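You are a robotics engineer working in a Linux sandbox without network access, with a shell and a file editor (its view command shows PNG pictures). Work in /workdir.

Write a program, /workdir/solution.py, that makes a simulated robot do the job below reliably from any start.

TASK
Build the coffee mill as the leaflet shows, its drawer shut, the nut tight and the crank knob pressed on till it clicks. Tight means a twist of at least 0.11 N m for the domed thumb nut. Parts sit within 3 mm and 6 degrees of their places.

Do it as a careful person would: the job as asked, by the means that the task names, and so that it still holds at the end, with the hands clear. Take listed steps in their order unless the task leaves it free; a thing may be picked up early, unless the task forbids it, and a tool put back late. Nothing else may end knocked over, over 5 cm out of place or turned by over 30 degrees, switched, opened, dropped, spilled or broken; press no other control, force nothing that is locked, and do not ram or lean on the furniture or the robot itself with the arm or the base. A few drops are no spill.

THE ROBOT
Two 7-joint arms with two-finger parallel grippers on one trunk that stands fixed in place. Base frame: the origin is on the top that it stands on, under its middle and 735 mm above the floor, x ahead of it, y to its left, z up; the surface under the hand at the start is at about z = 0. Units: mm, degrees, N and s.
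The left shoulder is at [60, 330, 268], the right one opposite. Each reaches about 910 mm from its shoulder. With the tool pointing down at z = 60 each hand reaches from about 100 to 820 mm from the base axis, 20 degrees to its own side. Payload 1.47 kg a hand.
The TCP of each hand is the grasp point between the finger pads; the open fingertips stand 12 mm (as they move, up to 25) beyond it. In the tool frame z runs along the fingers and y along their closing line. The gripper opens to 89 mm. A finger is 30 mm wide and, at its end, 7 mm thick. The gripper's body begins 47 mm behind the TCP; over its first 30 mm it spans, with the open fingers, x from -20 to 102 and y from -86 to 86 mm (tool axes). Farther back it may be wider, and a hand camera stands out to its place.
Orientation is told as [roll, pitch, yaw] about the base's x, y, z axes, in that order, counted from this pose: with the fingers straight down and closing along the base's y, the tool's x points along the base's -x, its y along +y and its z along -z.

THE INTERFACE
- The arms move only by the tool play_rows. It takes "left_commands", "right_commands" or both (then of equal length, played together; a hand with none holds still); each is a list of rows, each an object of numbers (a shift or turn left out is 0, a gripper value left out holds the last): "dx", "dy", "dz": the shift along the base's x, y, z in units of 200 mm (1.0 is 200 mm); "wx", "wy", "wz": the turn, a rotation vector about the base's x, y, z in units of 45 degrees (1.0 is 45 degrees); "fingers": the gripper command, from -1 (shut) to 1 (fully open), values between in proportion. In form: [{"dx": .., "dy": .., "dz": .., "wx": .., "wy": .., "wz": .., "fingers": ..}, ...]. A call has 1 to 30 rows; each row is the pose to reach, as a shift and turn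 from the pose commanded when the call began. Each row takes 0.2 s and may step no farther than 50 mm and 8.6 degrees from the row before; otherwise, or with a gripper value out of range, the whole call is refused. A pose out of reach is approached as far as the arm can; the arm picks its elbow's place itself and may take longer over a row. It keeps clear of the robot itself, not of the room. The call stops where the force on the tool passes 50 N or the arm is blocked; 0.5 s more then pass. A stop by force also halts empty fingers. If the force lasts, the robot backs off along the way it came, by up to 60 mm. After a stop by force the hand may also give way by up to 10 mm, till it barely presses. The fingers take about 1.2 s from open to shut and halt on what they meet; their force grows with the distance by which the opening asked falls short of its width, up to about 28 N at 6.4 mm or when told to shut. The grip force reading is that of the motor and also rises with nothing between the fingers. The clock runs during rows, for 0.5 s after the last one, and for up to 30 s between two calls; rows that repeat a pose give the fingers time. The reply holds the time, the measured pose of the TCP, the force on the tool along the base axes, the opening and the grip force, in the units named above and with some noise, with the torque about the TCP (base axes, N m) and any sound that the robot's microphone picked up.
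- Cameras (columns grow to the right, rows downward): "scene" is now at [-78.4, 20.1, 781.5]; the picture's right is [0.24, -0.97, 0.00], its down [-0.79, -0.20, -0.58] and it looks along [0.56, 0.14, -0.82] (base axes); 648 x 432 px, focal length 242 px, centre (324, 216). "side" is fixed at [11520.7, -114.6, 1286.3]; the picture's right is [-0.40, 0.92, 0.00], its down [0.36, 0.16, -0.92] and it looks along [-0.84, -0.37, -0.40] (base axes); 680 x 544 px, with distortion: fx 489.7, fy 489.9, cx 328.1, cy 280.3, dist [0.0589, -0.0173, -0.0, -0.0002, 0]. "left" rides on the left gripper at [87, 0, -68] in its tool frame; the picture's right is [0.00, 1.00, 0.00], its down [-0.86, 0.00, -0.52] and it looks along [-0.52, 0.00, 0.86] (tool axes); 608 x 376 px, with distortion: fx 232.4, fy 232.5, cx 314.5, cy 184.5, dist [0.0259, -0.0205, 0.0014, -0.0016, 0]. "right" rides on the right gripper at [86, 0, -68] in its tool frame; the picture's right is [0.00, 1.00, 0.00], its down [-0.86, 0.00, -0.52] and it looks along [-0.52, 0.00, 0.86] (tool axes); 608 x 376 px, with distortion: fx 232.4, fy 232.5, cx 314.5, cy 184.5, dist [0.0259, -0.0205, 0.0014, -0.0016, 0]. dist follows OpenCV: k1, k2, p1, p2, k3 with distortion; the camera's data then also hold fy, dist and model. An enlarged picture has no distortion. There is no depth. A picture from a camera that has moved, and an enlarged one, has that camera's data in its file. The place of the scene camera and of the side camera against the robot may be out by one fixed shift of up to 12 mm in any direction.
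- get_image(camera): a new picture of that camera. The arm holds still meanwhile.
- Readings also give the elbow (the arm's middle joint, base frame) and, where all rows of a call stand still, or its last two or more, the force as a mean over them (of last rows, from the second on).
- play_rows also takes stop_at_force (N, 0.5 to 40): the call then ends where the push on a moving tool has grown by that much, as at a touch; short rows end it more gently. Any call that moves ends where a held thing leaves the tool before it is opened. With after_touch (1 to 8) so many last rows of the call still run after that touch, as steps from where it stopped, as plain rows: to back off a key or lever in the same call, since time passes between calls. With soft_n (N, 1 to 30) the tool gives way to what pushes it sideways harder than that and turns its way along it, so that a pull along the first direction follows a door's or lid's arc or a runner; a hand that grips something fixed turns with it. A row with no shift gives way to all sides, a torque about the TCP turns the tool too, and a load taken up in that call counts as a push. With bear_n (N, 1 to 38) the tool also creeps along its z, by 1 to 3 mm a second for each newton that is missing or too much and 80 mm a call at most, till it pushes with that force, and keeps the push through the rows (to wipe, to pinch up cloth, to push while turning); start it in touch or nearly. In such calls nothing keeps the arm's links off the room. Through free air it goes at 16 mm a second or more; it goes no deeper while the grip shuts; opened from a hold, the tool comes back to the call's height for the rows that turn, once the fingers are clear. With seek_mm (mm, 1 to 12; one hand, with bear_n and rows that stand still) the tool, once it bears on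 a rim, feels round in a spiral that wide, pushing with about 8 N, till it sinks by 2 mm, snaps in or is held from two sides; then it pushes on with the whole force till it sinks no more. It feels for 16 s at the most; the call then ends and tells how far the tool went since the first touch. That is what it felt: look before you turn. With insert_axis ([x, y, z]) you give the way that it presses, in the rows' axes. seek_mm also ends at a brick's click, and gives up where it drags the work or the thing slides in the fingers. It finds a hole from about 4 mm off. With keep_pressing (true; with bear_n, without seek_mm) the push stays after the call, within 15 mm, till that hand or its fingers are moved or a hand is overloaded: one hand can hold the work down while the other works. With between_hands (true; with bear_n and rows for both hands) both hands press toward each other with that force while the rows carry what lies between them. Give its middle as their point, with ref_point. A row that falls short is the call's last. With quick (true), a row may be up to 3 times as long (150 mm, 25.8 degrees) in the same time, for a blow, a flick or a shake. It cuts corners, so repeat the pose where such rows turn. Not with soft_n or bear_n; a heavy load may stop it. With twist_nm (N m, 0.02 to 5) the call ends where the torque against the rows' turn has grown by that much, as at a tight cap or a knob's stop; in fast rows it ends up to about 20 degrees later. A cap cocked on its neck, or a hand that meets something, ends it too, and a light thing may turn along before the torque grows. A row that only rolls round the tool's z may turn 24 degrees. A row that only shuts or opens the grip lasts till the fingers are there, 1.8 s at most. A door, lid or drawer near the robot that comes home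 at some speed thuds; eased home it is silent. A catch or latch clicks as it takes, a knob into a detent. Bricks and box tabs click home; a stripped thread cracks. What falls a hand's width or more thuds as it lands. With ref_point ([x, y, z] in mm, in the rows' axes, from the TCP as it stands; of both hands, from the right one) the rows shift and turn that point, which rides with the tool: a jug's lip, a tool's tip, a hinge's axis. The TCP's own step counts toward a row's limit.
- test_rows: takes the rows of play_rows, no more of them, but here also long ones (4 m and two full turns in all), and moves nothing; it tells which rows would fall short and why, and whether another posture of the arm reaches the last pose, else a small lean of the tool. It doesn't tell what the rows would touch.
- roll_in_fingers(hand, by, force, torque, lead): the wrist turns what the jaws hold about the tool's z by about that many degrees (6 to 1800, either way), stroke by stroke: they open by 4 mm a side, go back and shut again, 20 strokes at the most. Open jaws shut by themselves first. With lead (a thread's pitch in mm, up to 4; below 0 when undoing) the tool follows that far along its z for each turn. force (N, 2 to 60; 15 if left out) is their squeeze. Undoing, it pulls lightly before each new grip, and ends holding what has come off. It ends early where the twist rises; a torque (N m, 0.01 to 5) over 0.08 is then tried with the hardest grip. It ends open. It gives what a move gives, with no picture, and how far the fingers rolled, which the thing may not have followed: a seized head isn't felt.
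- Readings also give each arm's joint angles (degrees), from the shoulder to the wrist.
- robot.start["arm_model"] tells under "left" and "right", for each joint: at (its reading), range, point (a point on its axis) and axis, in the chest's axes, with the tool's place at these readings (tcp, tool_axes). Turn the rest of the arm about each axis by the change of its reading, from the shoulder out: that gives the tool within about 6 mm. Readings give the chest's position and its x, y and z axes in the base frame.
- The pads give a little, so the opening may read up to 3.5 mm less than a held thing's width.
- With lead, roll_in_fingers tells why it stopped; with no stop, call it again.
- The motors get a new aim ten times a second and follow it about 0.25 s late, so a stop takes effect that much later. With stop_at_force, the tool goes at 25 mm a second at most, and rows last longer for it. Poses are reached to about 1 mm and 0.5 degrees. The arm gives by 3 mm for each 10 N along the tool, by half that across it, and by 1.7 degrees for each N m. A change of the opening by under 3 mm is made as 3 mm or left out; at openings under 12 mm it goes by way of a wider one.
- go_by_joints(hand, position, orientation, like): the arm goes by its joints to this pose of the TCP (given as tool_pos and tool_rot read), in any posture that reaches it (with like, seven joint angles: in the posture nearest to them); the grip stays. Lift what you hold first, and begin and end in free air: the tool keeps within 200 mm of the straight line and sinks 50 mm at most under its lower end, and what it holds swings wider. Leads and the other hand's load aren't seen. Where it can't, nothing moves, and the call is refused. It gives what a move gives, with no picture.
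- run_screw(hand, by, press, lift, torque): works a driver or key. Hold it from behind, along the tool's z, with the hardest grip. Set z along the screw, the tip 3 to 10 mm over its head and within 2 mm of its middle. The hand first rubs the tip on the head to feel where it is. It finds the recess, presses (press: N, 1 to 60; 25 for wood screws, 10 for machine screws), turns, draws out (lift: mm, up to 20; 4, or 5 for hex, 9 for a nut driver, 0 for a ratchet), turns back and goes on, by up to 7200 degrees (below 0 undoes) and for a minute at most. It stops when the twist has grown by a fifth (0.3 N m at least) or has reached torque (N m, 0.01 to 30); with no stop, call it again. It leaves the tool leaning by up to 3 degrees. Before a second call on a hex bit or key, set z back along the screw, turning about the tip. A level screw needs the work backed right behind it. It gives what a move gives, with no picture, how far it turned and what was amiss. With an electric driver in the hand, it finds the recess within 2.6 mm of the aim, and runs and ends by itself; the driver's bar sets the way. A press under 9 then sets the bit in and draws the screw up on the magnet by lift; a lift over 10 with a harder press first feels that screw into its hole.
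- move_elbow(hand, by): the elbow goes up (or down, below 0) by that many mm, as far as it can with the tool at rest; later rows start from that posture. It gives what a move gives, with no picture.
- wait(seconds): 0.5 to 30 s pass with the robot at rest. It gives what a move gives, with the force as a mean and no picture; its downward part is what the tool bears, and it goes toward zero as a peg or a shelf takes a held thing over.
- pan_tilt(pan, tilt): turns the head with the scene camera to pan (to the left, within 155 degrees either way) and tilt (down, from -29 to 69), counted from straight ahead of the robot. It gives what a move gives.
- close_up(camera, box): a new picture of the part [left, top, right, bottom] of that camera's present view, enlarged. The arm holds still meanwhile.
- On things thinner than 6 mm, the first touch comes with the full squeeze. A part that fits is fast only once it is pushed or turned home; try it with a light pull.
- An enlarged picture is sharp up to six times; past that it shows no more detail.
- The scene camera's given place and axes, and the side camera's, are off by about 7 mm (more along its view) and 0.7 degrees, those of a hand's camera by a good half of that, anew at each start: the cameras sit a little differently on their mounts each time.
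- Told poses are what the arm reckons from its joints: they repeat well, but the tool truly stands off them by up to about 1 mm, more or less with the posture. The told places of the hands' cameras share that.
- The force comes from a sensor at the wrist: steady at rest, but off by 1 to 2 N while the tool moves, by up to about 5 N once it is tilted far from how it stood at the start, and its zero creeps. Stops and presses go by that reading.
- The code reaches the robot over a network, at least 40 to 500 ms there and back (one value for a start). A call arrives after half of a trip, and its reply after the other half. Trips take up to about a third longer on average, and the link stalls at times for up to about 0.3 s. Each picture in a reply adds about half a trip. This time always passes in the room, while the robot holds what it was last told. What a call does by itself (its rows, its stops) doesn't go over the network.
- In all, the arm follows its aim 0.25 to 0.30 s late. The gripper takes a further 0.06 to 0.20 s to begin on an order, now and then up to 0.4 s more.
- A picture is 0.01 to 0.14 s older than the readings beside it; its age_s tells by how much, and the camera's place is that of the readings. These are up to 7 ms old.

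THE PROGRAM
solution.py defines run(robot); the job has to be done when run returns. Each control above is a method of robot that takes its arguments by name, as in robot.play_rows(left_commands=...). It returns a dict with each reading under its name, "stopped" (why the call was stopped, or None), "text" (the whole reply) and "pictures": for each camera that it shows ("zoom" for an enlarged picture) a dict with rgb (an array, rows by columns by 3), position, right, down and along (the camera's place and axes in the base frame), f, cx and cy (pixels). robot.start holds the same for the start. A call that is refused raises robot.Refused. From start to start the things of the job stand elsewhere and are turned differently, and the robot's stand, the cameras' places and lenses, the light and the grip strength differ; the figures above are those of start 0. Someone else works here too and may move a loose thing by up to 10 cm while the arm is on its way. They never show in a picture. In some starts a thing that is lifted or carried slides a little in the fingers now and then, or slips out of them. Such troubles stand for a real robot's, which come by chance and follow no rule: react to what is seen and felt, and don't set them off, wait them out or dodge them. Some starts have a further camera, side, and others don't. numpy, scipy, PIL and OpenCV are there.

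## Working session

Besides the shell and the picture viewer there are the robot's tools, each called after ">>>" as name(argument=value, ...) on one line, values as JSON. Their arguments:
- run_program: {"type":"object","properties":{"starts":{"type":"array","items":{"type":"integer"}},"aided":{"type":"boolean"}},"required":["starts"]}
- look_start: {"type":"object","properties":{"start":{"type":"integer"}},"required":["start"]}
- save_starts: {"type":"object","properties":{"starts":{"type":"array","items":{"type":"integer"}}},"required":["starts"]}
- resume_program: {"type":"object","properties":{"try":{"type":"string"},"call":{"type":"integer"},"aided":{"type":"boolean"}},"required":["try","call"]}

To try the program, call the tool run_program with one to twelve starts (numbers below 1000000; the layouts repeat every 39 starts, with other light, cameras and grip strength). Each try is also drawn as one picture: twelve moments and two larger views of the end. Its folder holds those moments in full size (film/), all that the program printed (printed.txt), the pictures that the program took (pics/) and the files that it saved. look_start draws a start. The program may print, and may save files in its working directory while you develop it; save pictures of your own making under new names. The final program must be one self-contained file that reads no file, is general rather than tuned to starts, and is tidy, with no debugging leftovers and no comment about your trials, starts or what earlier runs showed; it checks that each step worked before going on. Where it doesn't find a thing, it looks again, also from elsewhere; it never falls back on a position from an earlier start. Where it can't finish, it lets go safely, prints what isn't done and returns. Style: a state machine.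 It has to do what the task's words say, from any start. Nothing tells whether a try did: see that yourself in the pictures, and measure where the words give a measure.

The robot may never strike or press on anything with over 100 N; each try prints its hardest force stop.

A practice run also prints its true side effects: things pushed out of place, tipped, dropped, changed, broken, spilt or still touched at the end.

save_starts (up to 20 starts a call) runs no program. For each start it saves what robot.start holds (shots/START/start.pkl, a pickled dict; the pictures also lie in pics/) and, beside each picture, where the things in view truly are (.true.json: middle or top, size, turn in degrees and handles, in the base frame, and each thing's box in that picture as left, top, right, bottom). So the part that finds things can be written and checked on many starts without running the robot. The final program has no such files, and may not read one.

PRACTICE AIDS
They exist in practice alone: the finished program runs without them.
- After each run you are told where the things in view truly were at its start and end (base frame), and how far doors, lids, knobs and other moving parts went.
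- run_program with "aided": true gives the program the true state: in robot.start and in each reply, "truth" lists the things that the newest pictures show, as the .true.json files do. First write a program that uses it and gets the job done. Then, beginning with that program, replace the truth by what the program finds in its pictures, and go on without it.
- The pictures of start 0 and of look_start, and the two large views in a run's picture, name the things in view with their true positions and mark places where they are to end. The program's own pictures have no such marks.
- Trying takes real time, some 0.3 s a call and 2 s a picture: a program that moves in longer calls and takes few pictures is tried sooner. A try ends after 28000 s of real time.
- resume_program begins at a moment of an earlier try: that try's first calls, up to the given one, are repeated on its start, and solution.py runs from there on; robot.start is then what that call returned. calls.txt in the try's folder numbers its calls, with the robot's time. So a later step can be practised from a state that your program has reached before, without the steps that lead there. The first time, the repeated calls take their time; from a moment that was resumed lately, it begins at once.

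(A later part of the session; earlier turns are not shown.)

View /tmp/a.png

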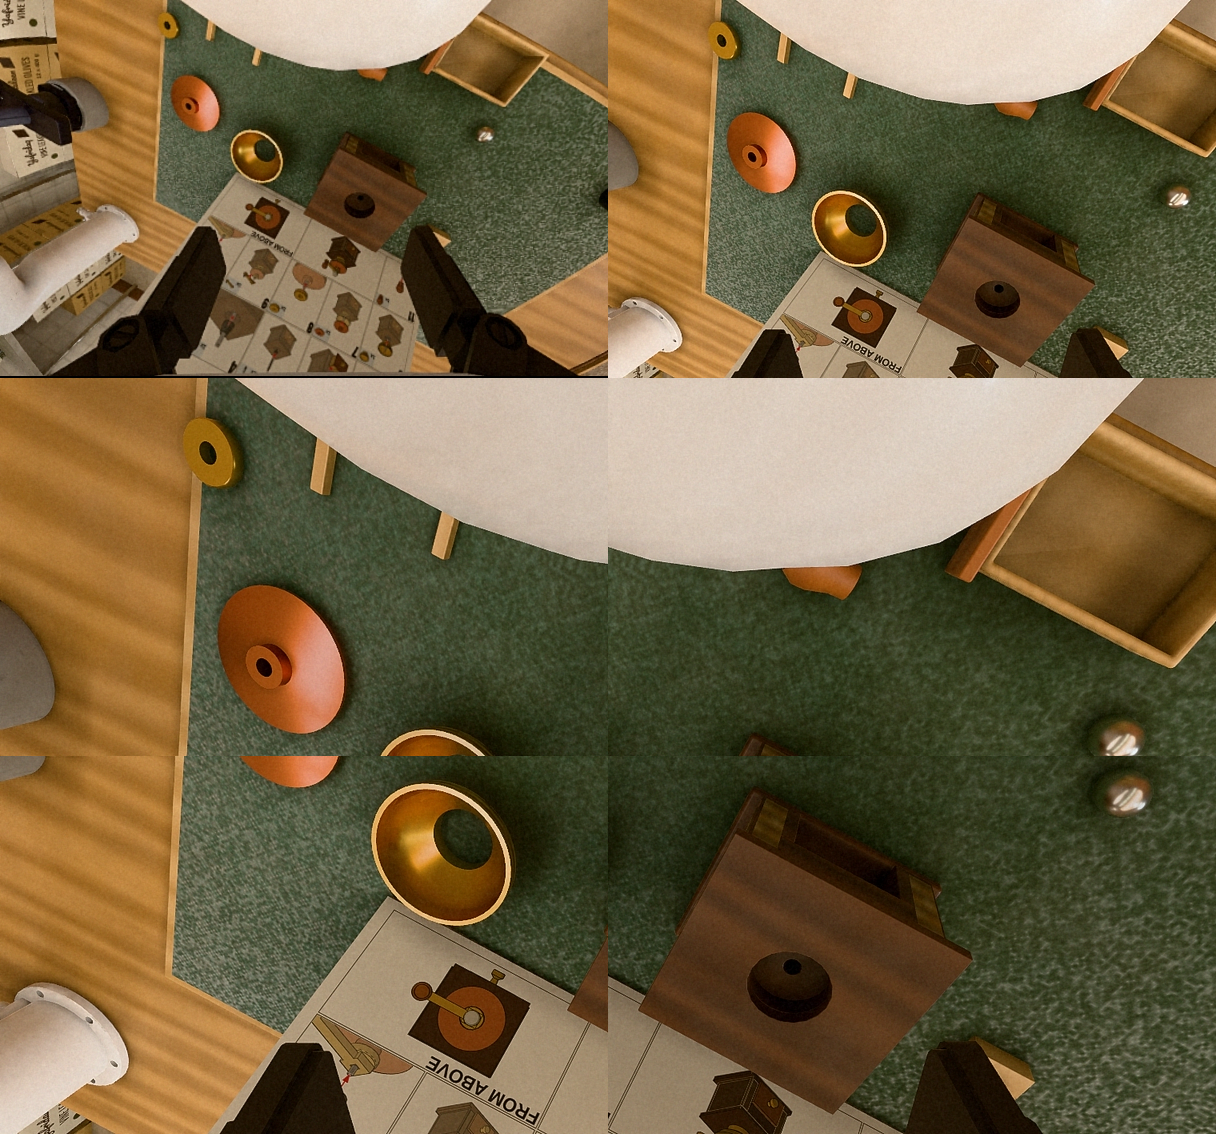

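```bash
cd /workdir; mkdir -p dev; cat > dev/lib.py <<'E'
import numpy as np, os, sys, time, pickle
from scipy.spatial.transform import Rotation as Rot
R0=np.diag([-1.,1,-1])
def rpy(r): return Rot.from_euler('xyz',r,degrees=True).as_matrix()@R0
def to_rpy(R): return Rot.from_matrix(R@R0).as_euler('xyz',degrees=True)
def rv(v): return Rot.from_rotvec(v,degrees=True).as_matrix()
def down(yaw,tilt=0):
    # tilt>0: fingers point toward the camera's looking direction (forward)
    return rv([0,0,yaw])@rv([0,-tilt,0])@R0
class Kin:
    def __init__(s,m,chest):
        s.at=np.array(m['at']); s.rng=np.array(m['range']); s.pt=np.array(m['point'])+chest
        s.ax=np.array(m['axis']); s.ax/=np.linalg.norm(s.ax,axis=1)[:,None]
        s.tcp=np.array(m['tcp'])+chest; s.R=np.array(m['tool_axes']).T
        u,_,v=np.linalg.svd(s.R); s.R=u@v
    def fk(s,q):
        R=np.eye(3); t=np.zeros(3); P=[];A=[]
        for i in range(7):
            P.append(R@s.pt[i]+t); A.append(R@s.ax[i])
            a=s.ax[i]; th=np.radians(q[i]-s.at[i]); K=np.array([[0,-a[2],a[1]],[a[2],0,-a[0]],[-a[1],a[0],0]])
            Ri=np.eye(3)+np.sin(th)*K+(1-np.cos(th))*K@K
            t=R@(s.pt[i]-Ri@s.pt[i])+t; R=R@Ri
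        return R@s.tcp+t,R@s.R,np.array(P),np.array(A)
    def ik(s,p,Rt,q0,fix3=True,it=60):
        q=np.array(q0,float)
        for _ in range(it):
            x,R,P,A=s.fk(q)
            e=np.r_[p-x,200*Rot.from_matrix(Rt@R.T).as_rotvec()]
            if np.abs(e).max()<0.05: return q,True
            J=np.vstack([np.cross(A,x-P).T,200*A.T])
            if fix3: J[:,2]=0
            dq=np.degrees(J.T@np.linalg.solve(J@J.T+25*np.eye(6),e))
            dq*=min(1,20/np.abs(dq).max()); q+=dq
            q[:6]=np.clip(q[:6],s.rng[:6,0],s.rng[:6,1]); q[6]=(q[6]+180)%360-180
        return q,False
class Dev:
    def __init__(s,robot):
        s.robot=robot; s.r=robot.start
        s.kin={h:Kin(robot.start['arm_model'][h],np.array(robot.start['chest position'])) for h in('left','right')} if 'arm_model' in robot.start else None
        if s.kin is None:
            d=pickle.load(open('/workdir/shots/0/start.pkl','rb'))
            s.kin={h:Kin(d['arm_model'][h],np.array(d['chest position'])) for h in('left','right')}
        s.T={}; s.upd(s.r); s.n=0
    def upd(s,r):
        for t in r.get('truth',[]) or []: s.T[t['name']]=t
        if 'left_tool_pos' in r: s.r=r
        return r
    def pose(s,h): return np.array(s.r[h+'_tool_pos']),rpy(s.r[h+'_tool_rot'])
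    def brief(s,h,tag=''):
        r=s.r
        extra=[l for l in r['text'].split('\n') if not l.startswith(('time','left_','right_','chest','head')) and 'joints allow' not in l]
        print(tag,'t',r['time'],h,r[h+'_tool_pos'],r[h+'_tool_rot'],'F',r[h+'_force'],'M',r[h+'_moment'],'gap',r[h+'_finger_gap'],'gf',r[h+'_grasp_force'],'q',r[h+'_joint angles'],'stop',r['stopped'],extra)
    def rows(s,h,rows,tag='',**kw):
        r=s.upd(s.robot.play_rows(**{h+'_commands':rows},**kw)); s.brief(h,tag); return r
    def move(s,h,p,R=None,step=40,rstep=8,fingers=None,hold=0,tag='',**kw):
        p0,Ra=s.pose(h)
        if R is None: R=Ra
        w=Rot.from_matrix(R@Ra.T).as_rotvec(degrees=True); d=np.array(p)-p0
        n=min(30-hold,int(max(np.linalg.norm(d)/step,np.linalg.norm(w)/rstep))+1)
        rows=[dict(zip(['dx','dy','dz','wx','wy','wz'],[float(v) for v in np.r_[d/200,w/45]*min(1,(i+1)/n)])) for i in range(n+hold)]
        if fingers is not None:
            for r in rows: r['fingers']=fingers
        return s.rows(h,rows,tag,**kw)
    def grip(s,h,gap,n=1,tag='grip'):
        return s.rows(h,[{'fingers':float(np.clip(gap/89*2-1,-1,1))}]*n,tag)
    def like(s,h,p,R):
        k=s.kin[h]; sh=k.pt[0]; az=np.degrees(np.arctan2(p[1]-sh[1],p[0]-sh[0]))
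        q,ok=k.ik(np.array(p,float),R,[az*k.ax[0][2],0,0,80,0,80,0])
        return q,ok
    def joints(s,h,p,R,tag='joints'):
        q,ok=s.like(h,p,R); print('like',q.round(),ok)
        r=s.upd(s.robot.go_by_joints(hand=h,position=[float(v) for v in p],orientation=[float(v) for v in to_rpy(R)],like=[float(v) for v in q])); s.brief(h,tag); return r
    def pic(s,cam,box=None,name=None):
        r=s.robot.get_image(camera=cam) if box is None else s.robot.close_up(camera=cam,box=[int(v) for v in box])
        s.upd(r); P=r['pictures'][cam if box is None else 'zoom']
        if name:
            from PIL import Image
            Image.fromarray(P['rgb']).save(name+'.png'); pickle.dump((P,r.get('truth'),{k:v for k,v in s.r.items() if k!='pictures'}),open(name+'.pkl','wb'))
        return P
    def campose(s,h):
        p,R=s.pose(h); c=p+R@np.array([86.7,0,-68.])
        return c,R@np.array([[0,1,0],[-.8565,0,-.5162],[-.5162,0,.8565]]).T
    def zoom_at(s,h,pt,size,name=None):
        c,A=s.campose(h); v=A.T@(np.array(pt)-c); u=232.4*v[:2]/v[2]+[314.5,184.5]; hw=max(232.4*size/2/v[2],31); 
        return s.pic(h,[max(0,u[0]-hw*1.6),max(0,u[1]-hw),min(608,u[0]+hw*1.6),min(376,u[1]+hw)],name)
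    def look(s,h,pt,dist,yaw,tilt=0,off=0):
        # camera at dist from pt; pt at 'off' degrees above the optical axis (toward the picture's top)
        R=down(yaw,tilt); a=np.radians(31.1-off); d=R@np.array([-np.sin(a),0,np.cos(a)])
        return np.array(pt)-d*dist-R@np.array([86.7,0,-68.]),R
E
cat > solution.py <<'E'
import sys; sys.path.insert(0,'/workdir/dev')
from lib import *
def run(robot):
    D=Dev(robot)
    D.move('right',[400,-330,380])
    D.move('left',[450,330,330])
    D.joints('left',[555,250,330],down(-90))
    p,R=D.look('left',[555,-35,145],330,-90,35,15); print(p)
    D.move('left',p,R)
    D.pic('left',name='full')
    for i,x in enumerate([690,555,420]):
        for j,(y,z) in enumerate([(-78,228),(-35,145),(8,60)]):
            D.zoom_at('left',[x,y,z],110,f'z{j}{i}')
    D.zoom_at('left',[555,-35,145],330,'all')
E
python3 -c "
import sys; sys.path.insert(0,'dev')
from lib import *
d=pickle.load(open('/workdir/shots/0/start.pkl','rb'))
for h in ('left','right'):
  k=Kin(d['arm_model'][h],np.array(d['chest position']))
  print([a.round(2) for a in k.fk(np.zeros(7))])
"

```

```text
[array([ -40.95,  330.12, 1150.35]), array([[-1.,  0.,  0.],
       [-0., -1.,  0.],
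       [ 0.,  0.,  1.]]), array([[  60.  ,  330.1 ,  268.  ],
       [  60.  ,  330.1 ,  268.  ],
       [  60.01,  330.17,  561.  ],
       [ 112.5 ,  330.08,  560.97],
       [  34.95,  330.09,  903.46],
       [  34.95,  330.09,  903.46],
       [ -41.  ,  330.08, 1000.55]]), array([[ 0.,  0., -1.],
       [-0.,  1.,  0.],
       [-0., -0., -1.],
       [-0.,  1., -0.],
       [-0.,  0., -1.],
       [-0.,  1., -0.],
       [-0., -0., -1.]])]
[array([ -41.05, -329.98, 1150.36]), array([[-1., -0., -0.],
       [ 0., -1., -0.],
       [-0., -0.,  1.]]), array([[  60.  , -329.9 ,  268.  ],
       [  60.  , -329.9 ,  268.  ],
       [  59.96, -329.94,  560.99],
       [ 112.45, -329.9 ,  561.08],
       [  34.98, -329.94,  903.59],
       [  34.98, -329.94,  903.59],
       [ -41.01, -329.93, 1000.56]]), array([[ 0.,  0.,  1.],
       [ 0.,  1.,  0.],
       [-0.,  0.,  1.],
       [ 0.,  1.,  0.],
       [-0., -0.,  1.],
       [ 0.,  1.,  0.],
       [-0., -0.,  1.]])]
```

>>> run_program(starts=[0], aided=true)

```text
start 0: the program ran to its end; ended at 21 s after 15 calls; force stops 0; side effects: none; picture: runs/005_start0/film.png
truly, at the start (base frame, mm): grounds drawer middle [578.0, 355.0, 34.0], turned -90.0 degrees; mill spindle middle [715.0, 108.0, 73.0], turned 180.0 degrees; cone burr middle [745.0, 62.0, 22.0], turned -176.0 degrees; ring burr middle [863.0, 302.0, 24.0], turned -93.0 degrees; bean hopper middle [385.0, 108.0, 31.0], turned 180.0 degrees; copper hopper lid middle [244.0, 122.0, 21.0], turned -94.0 degrees; setting ring middle [183.0, 219.0, 13.0], turned 13.0 degrees; mill crank middle [228.0, 336.0, 22.0], turned 139.0 degrees; domed thumb nut middle [657.0, 290.0, 19.0], turned 46.0 degrees; wooden crank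 knob middle [484.0, 296.0, 21.0], turned -92.0 degrees; coffee mill leaflet middle [555.0, -63.0, 142.0], turned 180.0 degrees; inlaid mill case middle [555.0, 152.0, 58.0], turned 180.0 degrees; coffee mill board middle [555.0, 108.0, 14.0], turned 180.0 degrees
truly, at the end (base frame, mm): grounds drawer middle [578.0, 355.0, 34.0], turned -90.0 degrees; mill spindle middle [715.0, 108.0, 73.0], turned 180.0 degrees; cone burr middle [745.0, 62.0, 22.0], turned -176.0 degrees; ring burr middle [863.0, 302.0, 24.0], turned -93.0 degrees; bean hopper middle [385.0, 108.0, 31.0], turned 180.0 degrees; copper hopper lid middle [244.0, 122.0, 21.0], turned -94.0 degrees; setting ring middle [183.0, 219.0, 13.0], turned 13.0 degrees; mill crank middle [228.0, 336.0, 22.0], turned 139.0 degrees; wooden crank knob middle [484.0, 296.0, 21.0], turned -92.0 degrees; inlaid mill case middle [555.0, 152.0, 58.0], turned 180.0 degrees; coffee mill leaflet middle [555.0, -63.0, 142.0], turned 180.0 degrees; coffee mill board middle [555.0, 108.0, 14.0], turned 180.0 degrees
 t 3.2 right [400.4, -329.3, 380.5] [0.0, 0.0, 0.0] F [0.0, 0.1, 0.0] M [-0.02, 0.01, 0.0] gap 88.9 gf 0.1 q [13.8, -26.1, -10.0, 116.4, -4.4, 89.4, -175.2] stop None []
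 t 4.8 left [450.5, 330.0, 329.4] [0.0, 0.1, 0.0] F [0.1, 0.1, -0.1] M [-0.02, 0.02, 0.0] gap 88.9 gf 0.0 q [48.4, -23.4, -39.4, 117.3, -14.7, 81.6, -166.3] stop None []
like [ 9.  4.  0. 95. -0. 81. 99.] True
joints t 11.1 left [555.2, 249.7, 329.8] [0.0, 0.1, -90.0] F [0.0, 0.1, -0.1] M [-0.01, 0.0, 0.0] gap 88.9 gf 0.0 q [11.2, 4.4, -2.1, 95.0, 0.0, 80.6, 99.2] stop None []
[555.         111.7965591  346.25454704]
 t 13.1 left [554.6, 111.4, 346.6] [-0.2, -35.2, -90.0] F [-0.5, 0.2, 0.2] M [-0.05, -0.04, 0.03] gap 88.9 gf 0.1 q [10.1, 4.5, 0.2, 99.5, 36.4, 72.8, 90.2] stop None []
```

```bash
cd /workdir/runs/005_start0; cat > /workdir/dev/mont.py <<'E'
import sys
from PIL import Image, ImageDraw
def mont(files,out,cols=3,rot=0,scale=1,label=True):
    ims=[Image.open(f).convert('RGB') for f in files]
    if rot: ims=[i.rotate(rot,expand=True) for i in ims]
    if scale!=1: ims=[i.resize((int(i.width*scale),int(i.height*scale)),Image.LANCZOS) for i in ims]
    w=max(i.width for i in ims); h=max(i.height for i in ims)
    W=Image.new('RGB',(w*cols,h*((len(ims)+cols-1)//cols)))
    for k,i in enumerate(ims):
        W.paste(i,((k%cols)*w,(k//cols)*h))
        if label: ImageDraw.Draw(W).text(((k%cols)*w+3,(k//cols)*h+3),'/'.join(files[k].split('/')[-2:]),fill=(255,255,0))
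    W.save(out)
if __name__=='__main__':
    mont(sys.argv[5:],sys.argv[1],int(sys.argv[2]),int(sys.argv[3]),float(sys.argv[4]))
E
python3 /workdir/dev/mont.py /tmp/a.png 3 180 1 z00.png z01.png z02.png z10.png z11.png z12.png z20.png z21.png z22.png all.png full.png
```

```text
(no output)
```

View /tmp/a.png

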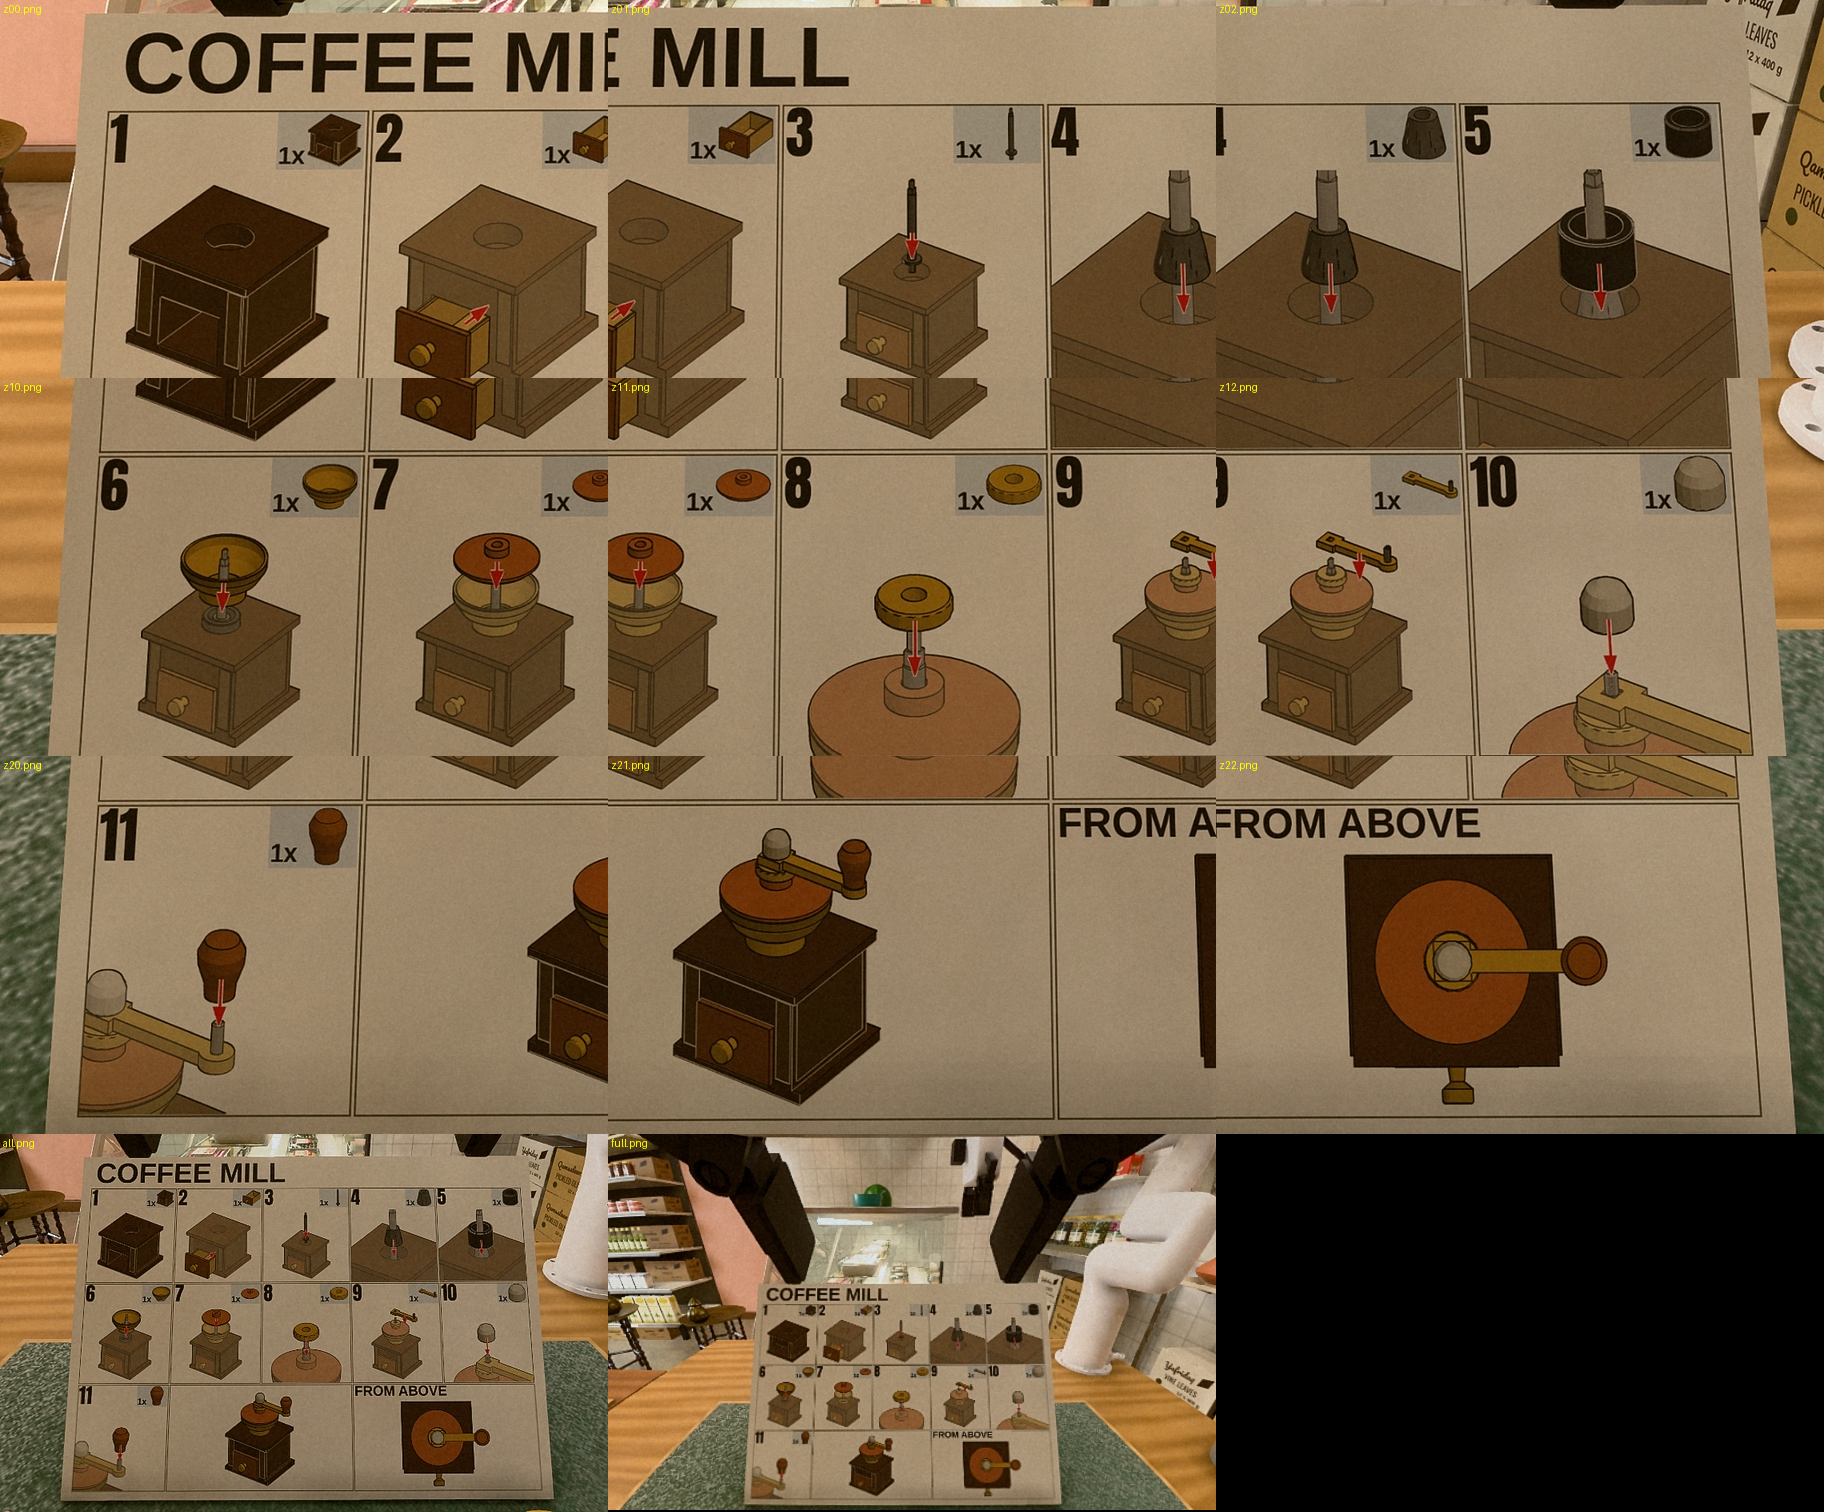

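```bash
cd /workdir; cat > solution.py <<'E'
import sys; sys.path.insert(0,'/workdir/dev')
from lib import *
def run(robot):
    D=Dev(robot); h='left'
    D.move('right',[400,-330,380])
    D.move('left',[450,330,330])
    D.joints('left',[500,250,330],down(-90))
    def view(name,pt,dist,yaw,tilt,off,sizes,extra=()):
        p,R=D.look(h,pt,dist,yaw,tilt,off)
        p0,_=D.pose(h); zz=max(p0[2],p[2],230)
        D.move(h,[p0[0],p0[1],zz])
        # keep away from the yaw dead zone by going through 180
        y0=to_rpy(D.pose(h)[1])[2]%360; y1=yaw%360
        if abs(y1-y0)>120: D.move(h,[(p0[0]+p[0])/2,(p0[1]+p[1])/2,zz],down((y0+y1)/2))
        D.move(h,[p[0],p[1],zz],R); D.move(h,p,R,tag=name)
        for i,s in enumerate(sizes): D.zoom_at(h,pt,s,f'{name}_{i}')
        for n,q,s in extra: D.zoom_at(h,q,s,f'{name}_{n}')
    view('casetop',[555,148,107],170,-90,0,31,[150,55])
    view('casefront',[555,210,50],230,-90,25,0,[130],[('drawer',[578,355,34],120)])
    view('casefront2',[555,210,50],270,-90,35,-5,[130])
    view('caseside',[555,150,60],260,180+20,20,0,[150])
    view('spindle',[715,108,75],200,-60,30,0,[150],[('top',[715,108,122],40),('bot',[715,108,30],50),('cone',[745,62,22],45)])
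    view('spindle2',[715,108,136],110,180,-30,0,[30],[('cone',[745,62,22],45),('bot',[715,108,30],50)])
    view('cone',[745,62,22],190,170,-30,0,[40])
    view('nut',[657,290,19],140,-120,20,0,[36])
    view('nut2',[657,290,19],140,180,0,31,[36])
    view('drawer',[578,355,34],200,180,0,31,[150])
    view('drawer2',[578,355,34],230,180,25,0,[110])
    view('knob',[484,296,21],140,180,0,31,[45])
    view('knob2',[484,296,21],160,-45,20,0,[45])
    view('hopper',[385,108,31],200,-90,30,0,[80])
    view('hopper2',[385,108,31],160,180,0,31,[110])
    view('lid',[244,122,21],200,-90,30,0,[70],[('ring',[183,219,13],45)])
    view('lid2',[244,122,21],160,180,0,31,[110,30])
    view('ring',[183,219,13],150,180,10,0,[40])
    view('crank',[228,336,15],150,180,0,10,[110])
    view('crank2',[228,336,15],170,230,20,0,[80])
    view('rburr',[863,302,24],150,180,-40,0,[55])
    view('rburr2',[863,302,24],180,180,-70,0,[55])
E
```

```text
(no output)
```

>>> run_program(starts=[0], aided=true)

```text
start 0: the program ran to its end; ended at 167 s after 101 calls; force stops 0; side effects: none; picture: runs/006_start0/film.png
truly, at the start (base frame, mm): grounds drawer middle [578.0, 355.0, 34.0], turned -90.0 degrees; mill spindle middle [715.0, 108.0, 73.0], turned 180.0 degrees; cone burr middle [745.0, 62.0, 22.0], turned -176.0 degrees; ring burr middle [863.0, 302.0, 24.0], turned -93.0 degrees; bean hopper middle [385.0, 108.0, 31.0], turned 180.0 degrees; copper hopper lid middle [244.0, 122.0, 21.0], turned -94.0 degrees; setting ring middle [183.0, 219.0, 13.0], turned 13.0 degrees; mill crank middle [228.0, 336.0, 22.0], turned 139.0 degrees; domed thumb nut middle [657.0, 290.0, 19.0], turned 46.0 degrees; wooden crank knob middle [484.0, 296.0, 21.0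], turned -92.0 degrees; coffee mill leaflet middle [555.0, -63.0, 142.0], turned 180.0 degrees; inlaid mill case middle [555.0, 152.0, 58.0], turned 180.0 degrees; coffee mill board middle [555.0, 108.0, 14.0], turned 180.0 degrees
truly, at the end (base frame, mm): grounds drawer middle [578.0, 355.0, 34.0], turned -90.0 degrees; mill spindle middle [715.0, 108.0, 73.0], turned 179.0 degrees; cone burr middle [745.0, 62.0, 22.0], turned -176.0 degrees; ring burr middle [863.0, 302.0, 24.0], turned -93.0 degrees; bean hopper middle [385.0, 108.0, 31.0], turned 180.0 degrees; copper hopper lid middle [244.0, 122.0, 21.0], turned -94.0 degrees; setting ring middle [183.0, 219.0, 13.0], turned 13.0 degrees; mill crank middle [228.0, 336.0, 22.0], turned 139.0 degrees; domed thumb nut middle [657.0, 290.0, 19.0], turned 46.0 degrees; wooden crank knob middle [484.0, 296.0, 21.0], turned -92.0 degrees; inlaid mill case middle [555.0, 152.0, 58.0], turned 180.0 degrees; coffee mill board middle [555.0, 108.0, 14.0], turned 180.0 degrees; coffee mill leaflet middle [555.0, -63.0, 142.0], turned 180.0 degrees
 155.4, -30.2, 104.7, 87.3] stop None []
ring t 137.6 left [183.7, 219.0, 74.3] [-0.2, -10.0, -179.8] F [0.0, 0.1, 0.2] M [-0.02, 0.01, 0.0] gap 88.9 gf 0.1 q [87.8, -87.3, -71.0, 174.2, -61.0, 90.7, 82.5] stop None []
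 t 140.1 left [184.3, 219.1, 229.6] [0.0, -9.5, -179.7] F [0.1, -0.1, 0.1] M [0.0, 0.02, 0.0] gap 88.9 gf 0.0 q [100.8, -85.5, -39.0, 155.8, -30.5, 104.8, 88.1] stop None []
 t 141.6 left [195.2, 335.5, 229.9] [0.0, -0.5, 179.8] F [0.2, 0.0, 0.2] M [-0.01, 0.03, 0.0] gap 88.9 gf 0.0 q [83.2, -106.3, -29.0, 158.6, -33.9, 124.7, 70.9] stop None []
crank t 143.3 left [196.8, 335.9, 105.1] [0.1, -0.2, 180.0] F [0.2, 0.0, 0.3] M [0.01, 0.03, 0.01] gap 88.9 gf 0.0 q [45.7, -115.7, -56.6, 180.9, -56.0, 115.3, 46.6] stop None ['left hand out of reach, approached as far as the arm can: row 4 (row 4: joint 2, 4 at its end (1 is at the shoulder); short by 17.0 mm and 0.0 degrees)']
 t 146.6 left [196.3, 336.2, 228.5] [-0.2, -0.2, -179.9] F [0.2, -0.1, 0.1] M [0.01, 0.03, 0.0] gap 88.9 gf 0.0 q [59.2, -94.6, -27.6, 161.6, -29.6, 111.1, 50.3] stop None []
 t 149.7 left [245.0, 356.8, 230.4] [0.1, -20.0, -130.1] F [-0.3, 0.2, 0.1] M [-0.02, -0.05, 0.02] gap 88.9 gf 0.0 q [48.7, -74.7, -47.7, 149.8, -26.0, 99.8, 79.4] stop None []
crank2 t 151.4 left [245.9, 357.2, 88.1] [0.0, -20.3, -130.1] F [0.0, 0.1, 0.2] M [-0.02, -0.01, 0.01] gap 88.9 gf 0.0 q [44.9, -72.7, -72.9, 163.9, -48.8, 82.5, 75.7] stop None []
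 t 154.0 left [245.9, 357.2, 230.0] [0.1, -20.0, -130.1] F [-0.1, 0.1, 0.2] M [-0.01, -0.03, 0.02] gap 88.9 gf 0.0 q [48.9, -74.7, -47.9, 149.7, -26.3, 99.7, 79.4] stop None []
 t 157.9 left [817.6, 301.3, 230.5] [-0.1, 39.9, 179.8] F [0.0, 0.3, 0.9] M [-0.03, 0.09, -0.02] gap 88.9 gf 0.0 q [137.0, -60.6, -106.4, 80.6, -83.9, 48.0, 42.4] stop None []
rburr t 160.2 left [816.4, 301.7, 63.5] [0.1, 40.1, -179.6] F [0.5, 0.1, 0.6] M [0.0, 0.11, -0.01] gap 88.9 gf 0.0 q [140.5, -72.2, -118.5, 81.2, -101.6, 36.3, 55.8] stop None []
 t 162.8 left [816.3, 303.6, 230.4] [0.1, 40.0, -179.6] F [0.5, 0.1, 0.3] M [-0.02, 0.09, -0.01] gap 88.9 gf 0.1 q [136.4, -60.9, -105.7, 81.1, -84.8, 48.4, 43.2] stop None []
 t 164.7 left [784.8, 301.2, 229.7] [-0.3, 70.2, 179.4] F [0.5, 0.3, 0.5] M [-0.02, 0.11, -0.05] gap 88.9 gf 0.1 q [124.1, -57.7, -107.7, 101.8, -145.8, 32.6, 98.4] stop None []
rburr2 t 166.7 left [783.9, 301.7, 59.5] [-0.1, 70.2, -180.0] F [0.2, -0.1, 0.8] M [0.01, 0.12, 0.0] gap 88.9 gf 0.1 q [129.1, -76.8, -116.3, 98.9, -171.3, 39.5, 109.4] stop None []
```

```bash
cd /workdir/runs/006_start0; python3 /workdir/dev/mont.py /tmp/a.png 3 180 1 casetop_0.png casetop_1.png casefront_0.png casefront2_0.png caseside_0.png casefront_drawer.png drawer_0.png drawer2_0.png spindle_0.png spindle_top.png spindle_bot.png spindle_cone.png; python3 /workdir/dev/mont.py /tmp/b.png 3 180 1 spindle2_0.png spindle2_bot.png spindle2_cone.png cone_0.png nut_0.png nut2_0.png knob_0.png knob2_0.png hopper_0.png hopper2_0.png lid_0.png lid_ring.png;  python3 /workdir/dev/mont.py /tmp/c.png 3 180 1 lid2_0.png lid2_1.png ring_0.png crank_0.png crank2_0.png rburr_0.png rburr2_0.png
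```

```text
(no output)
```

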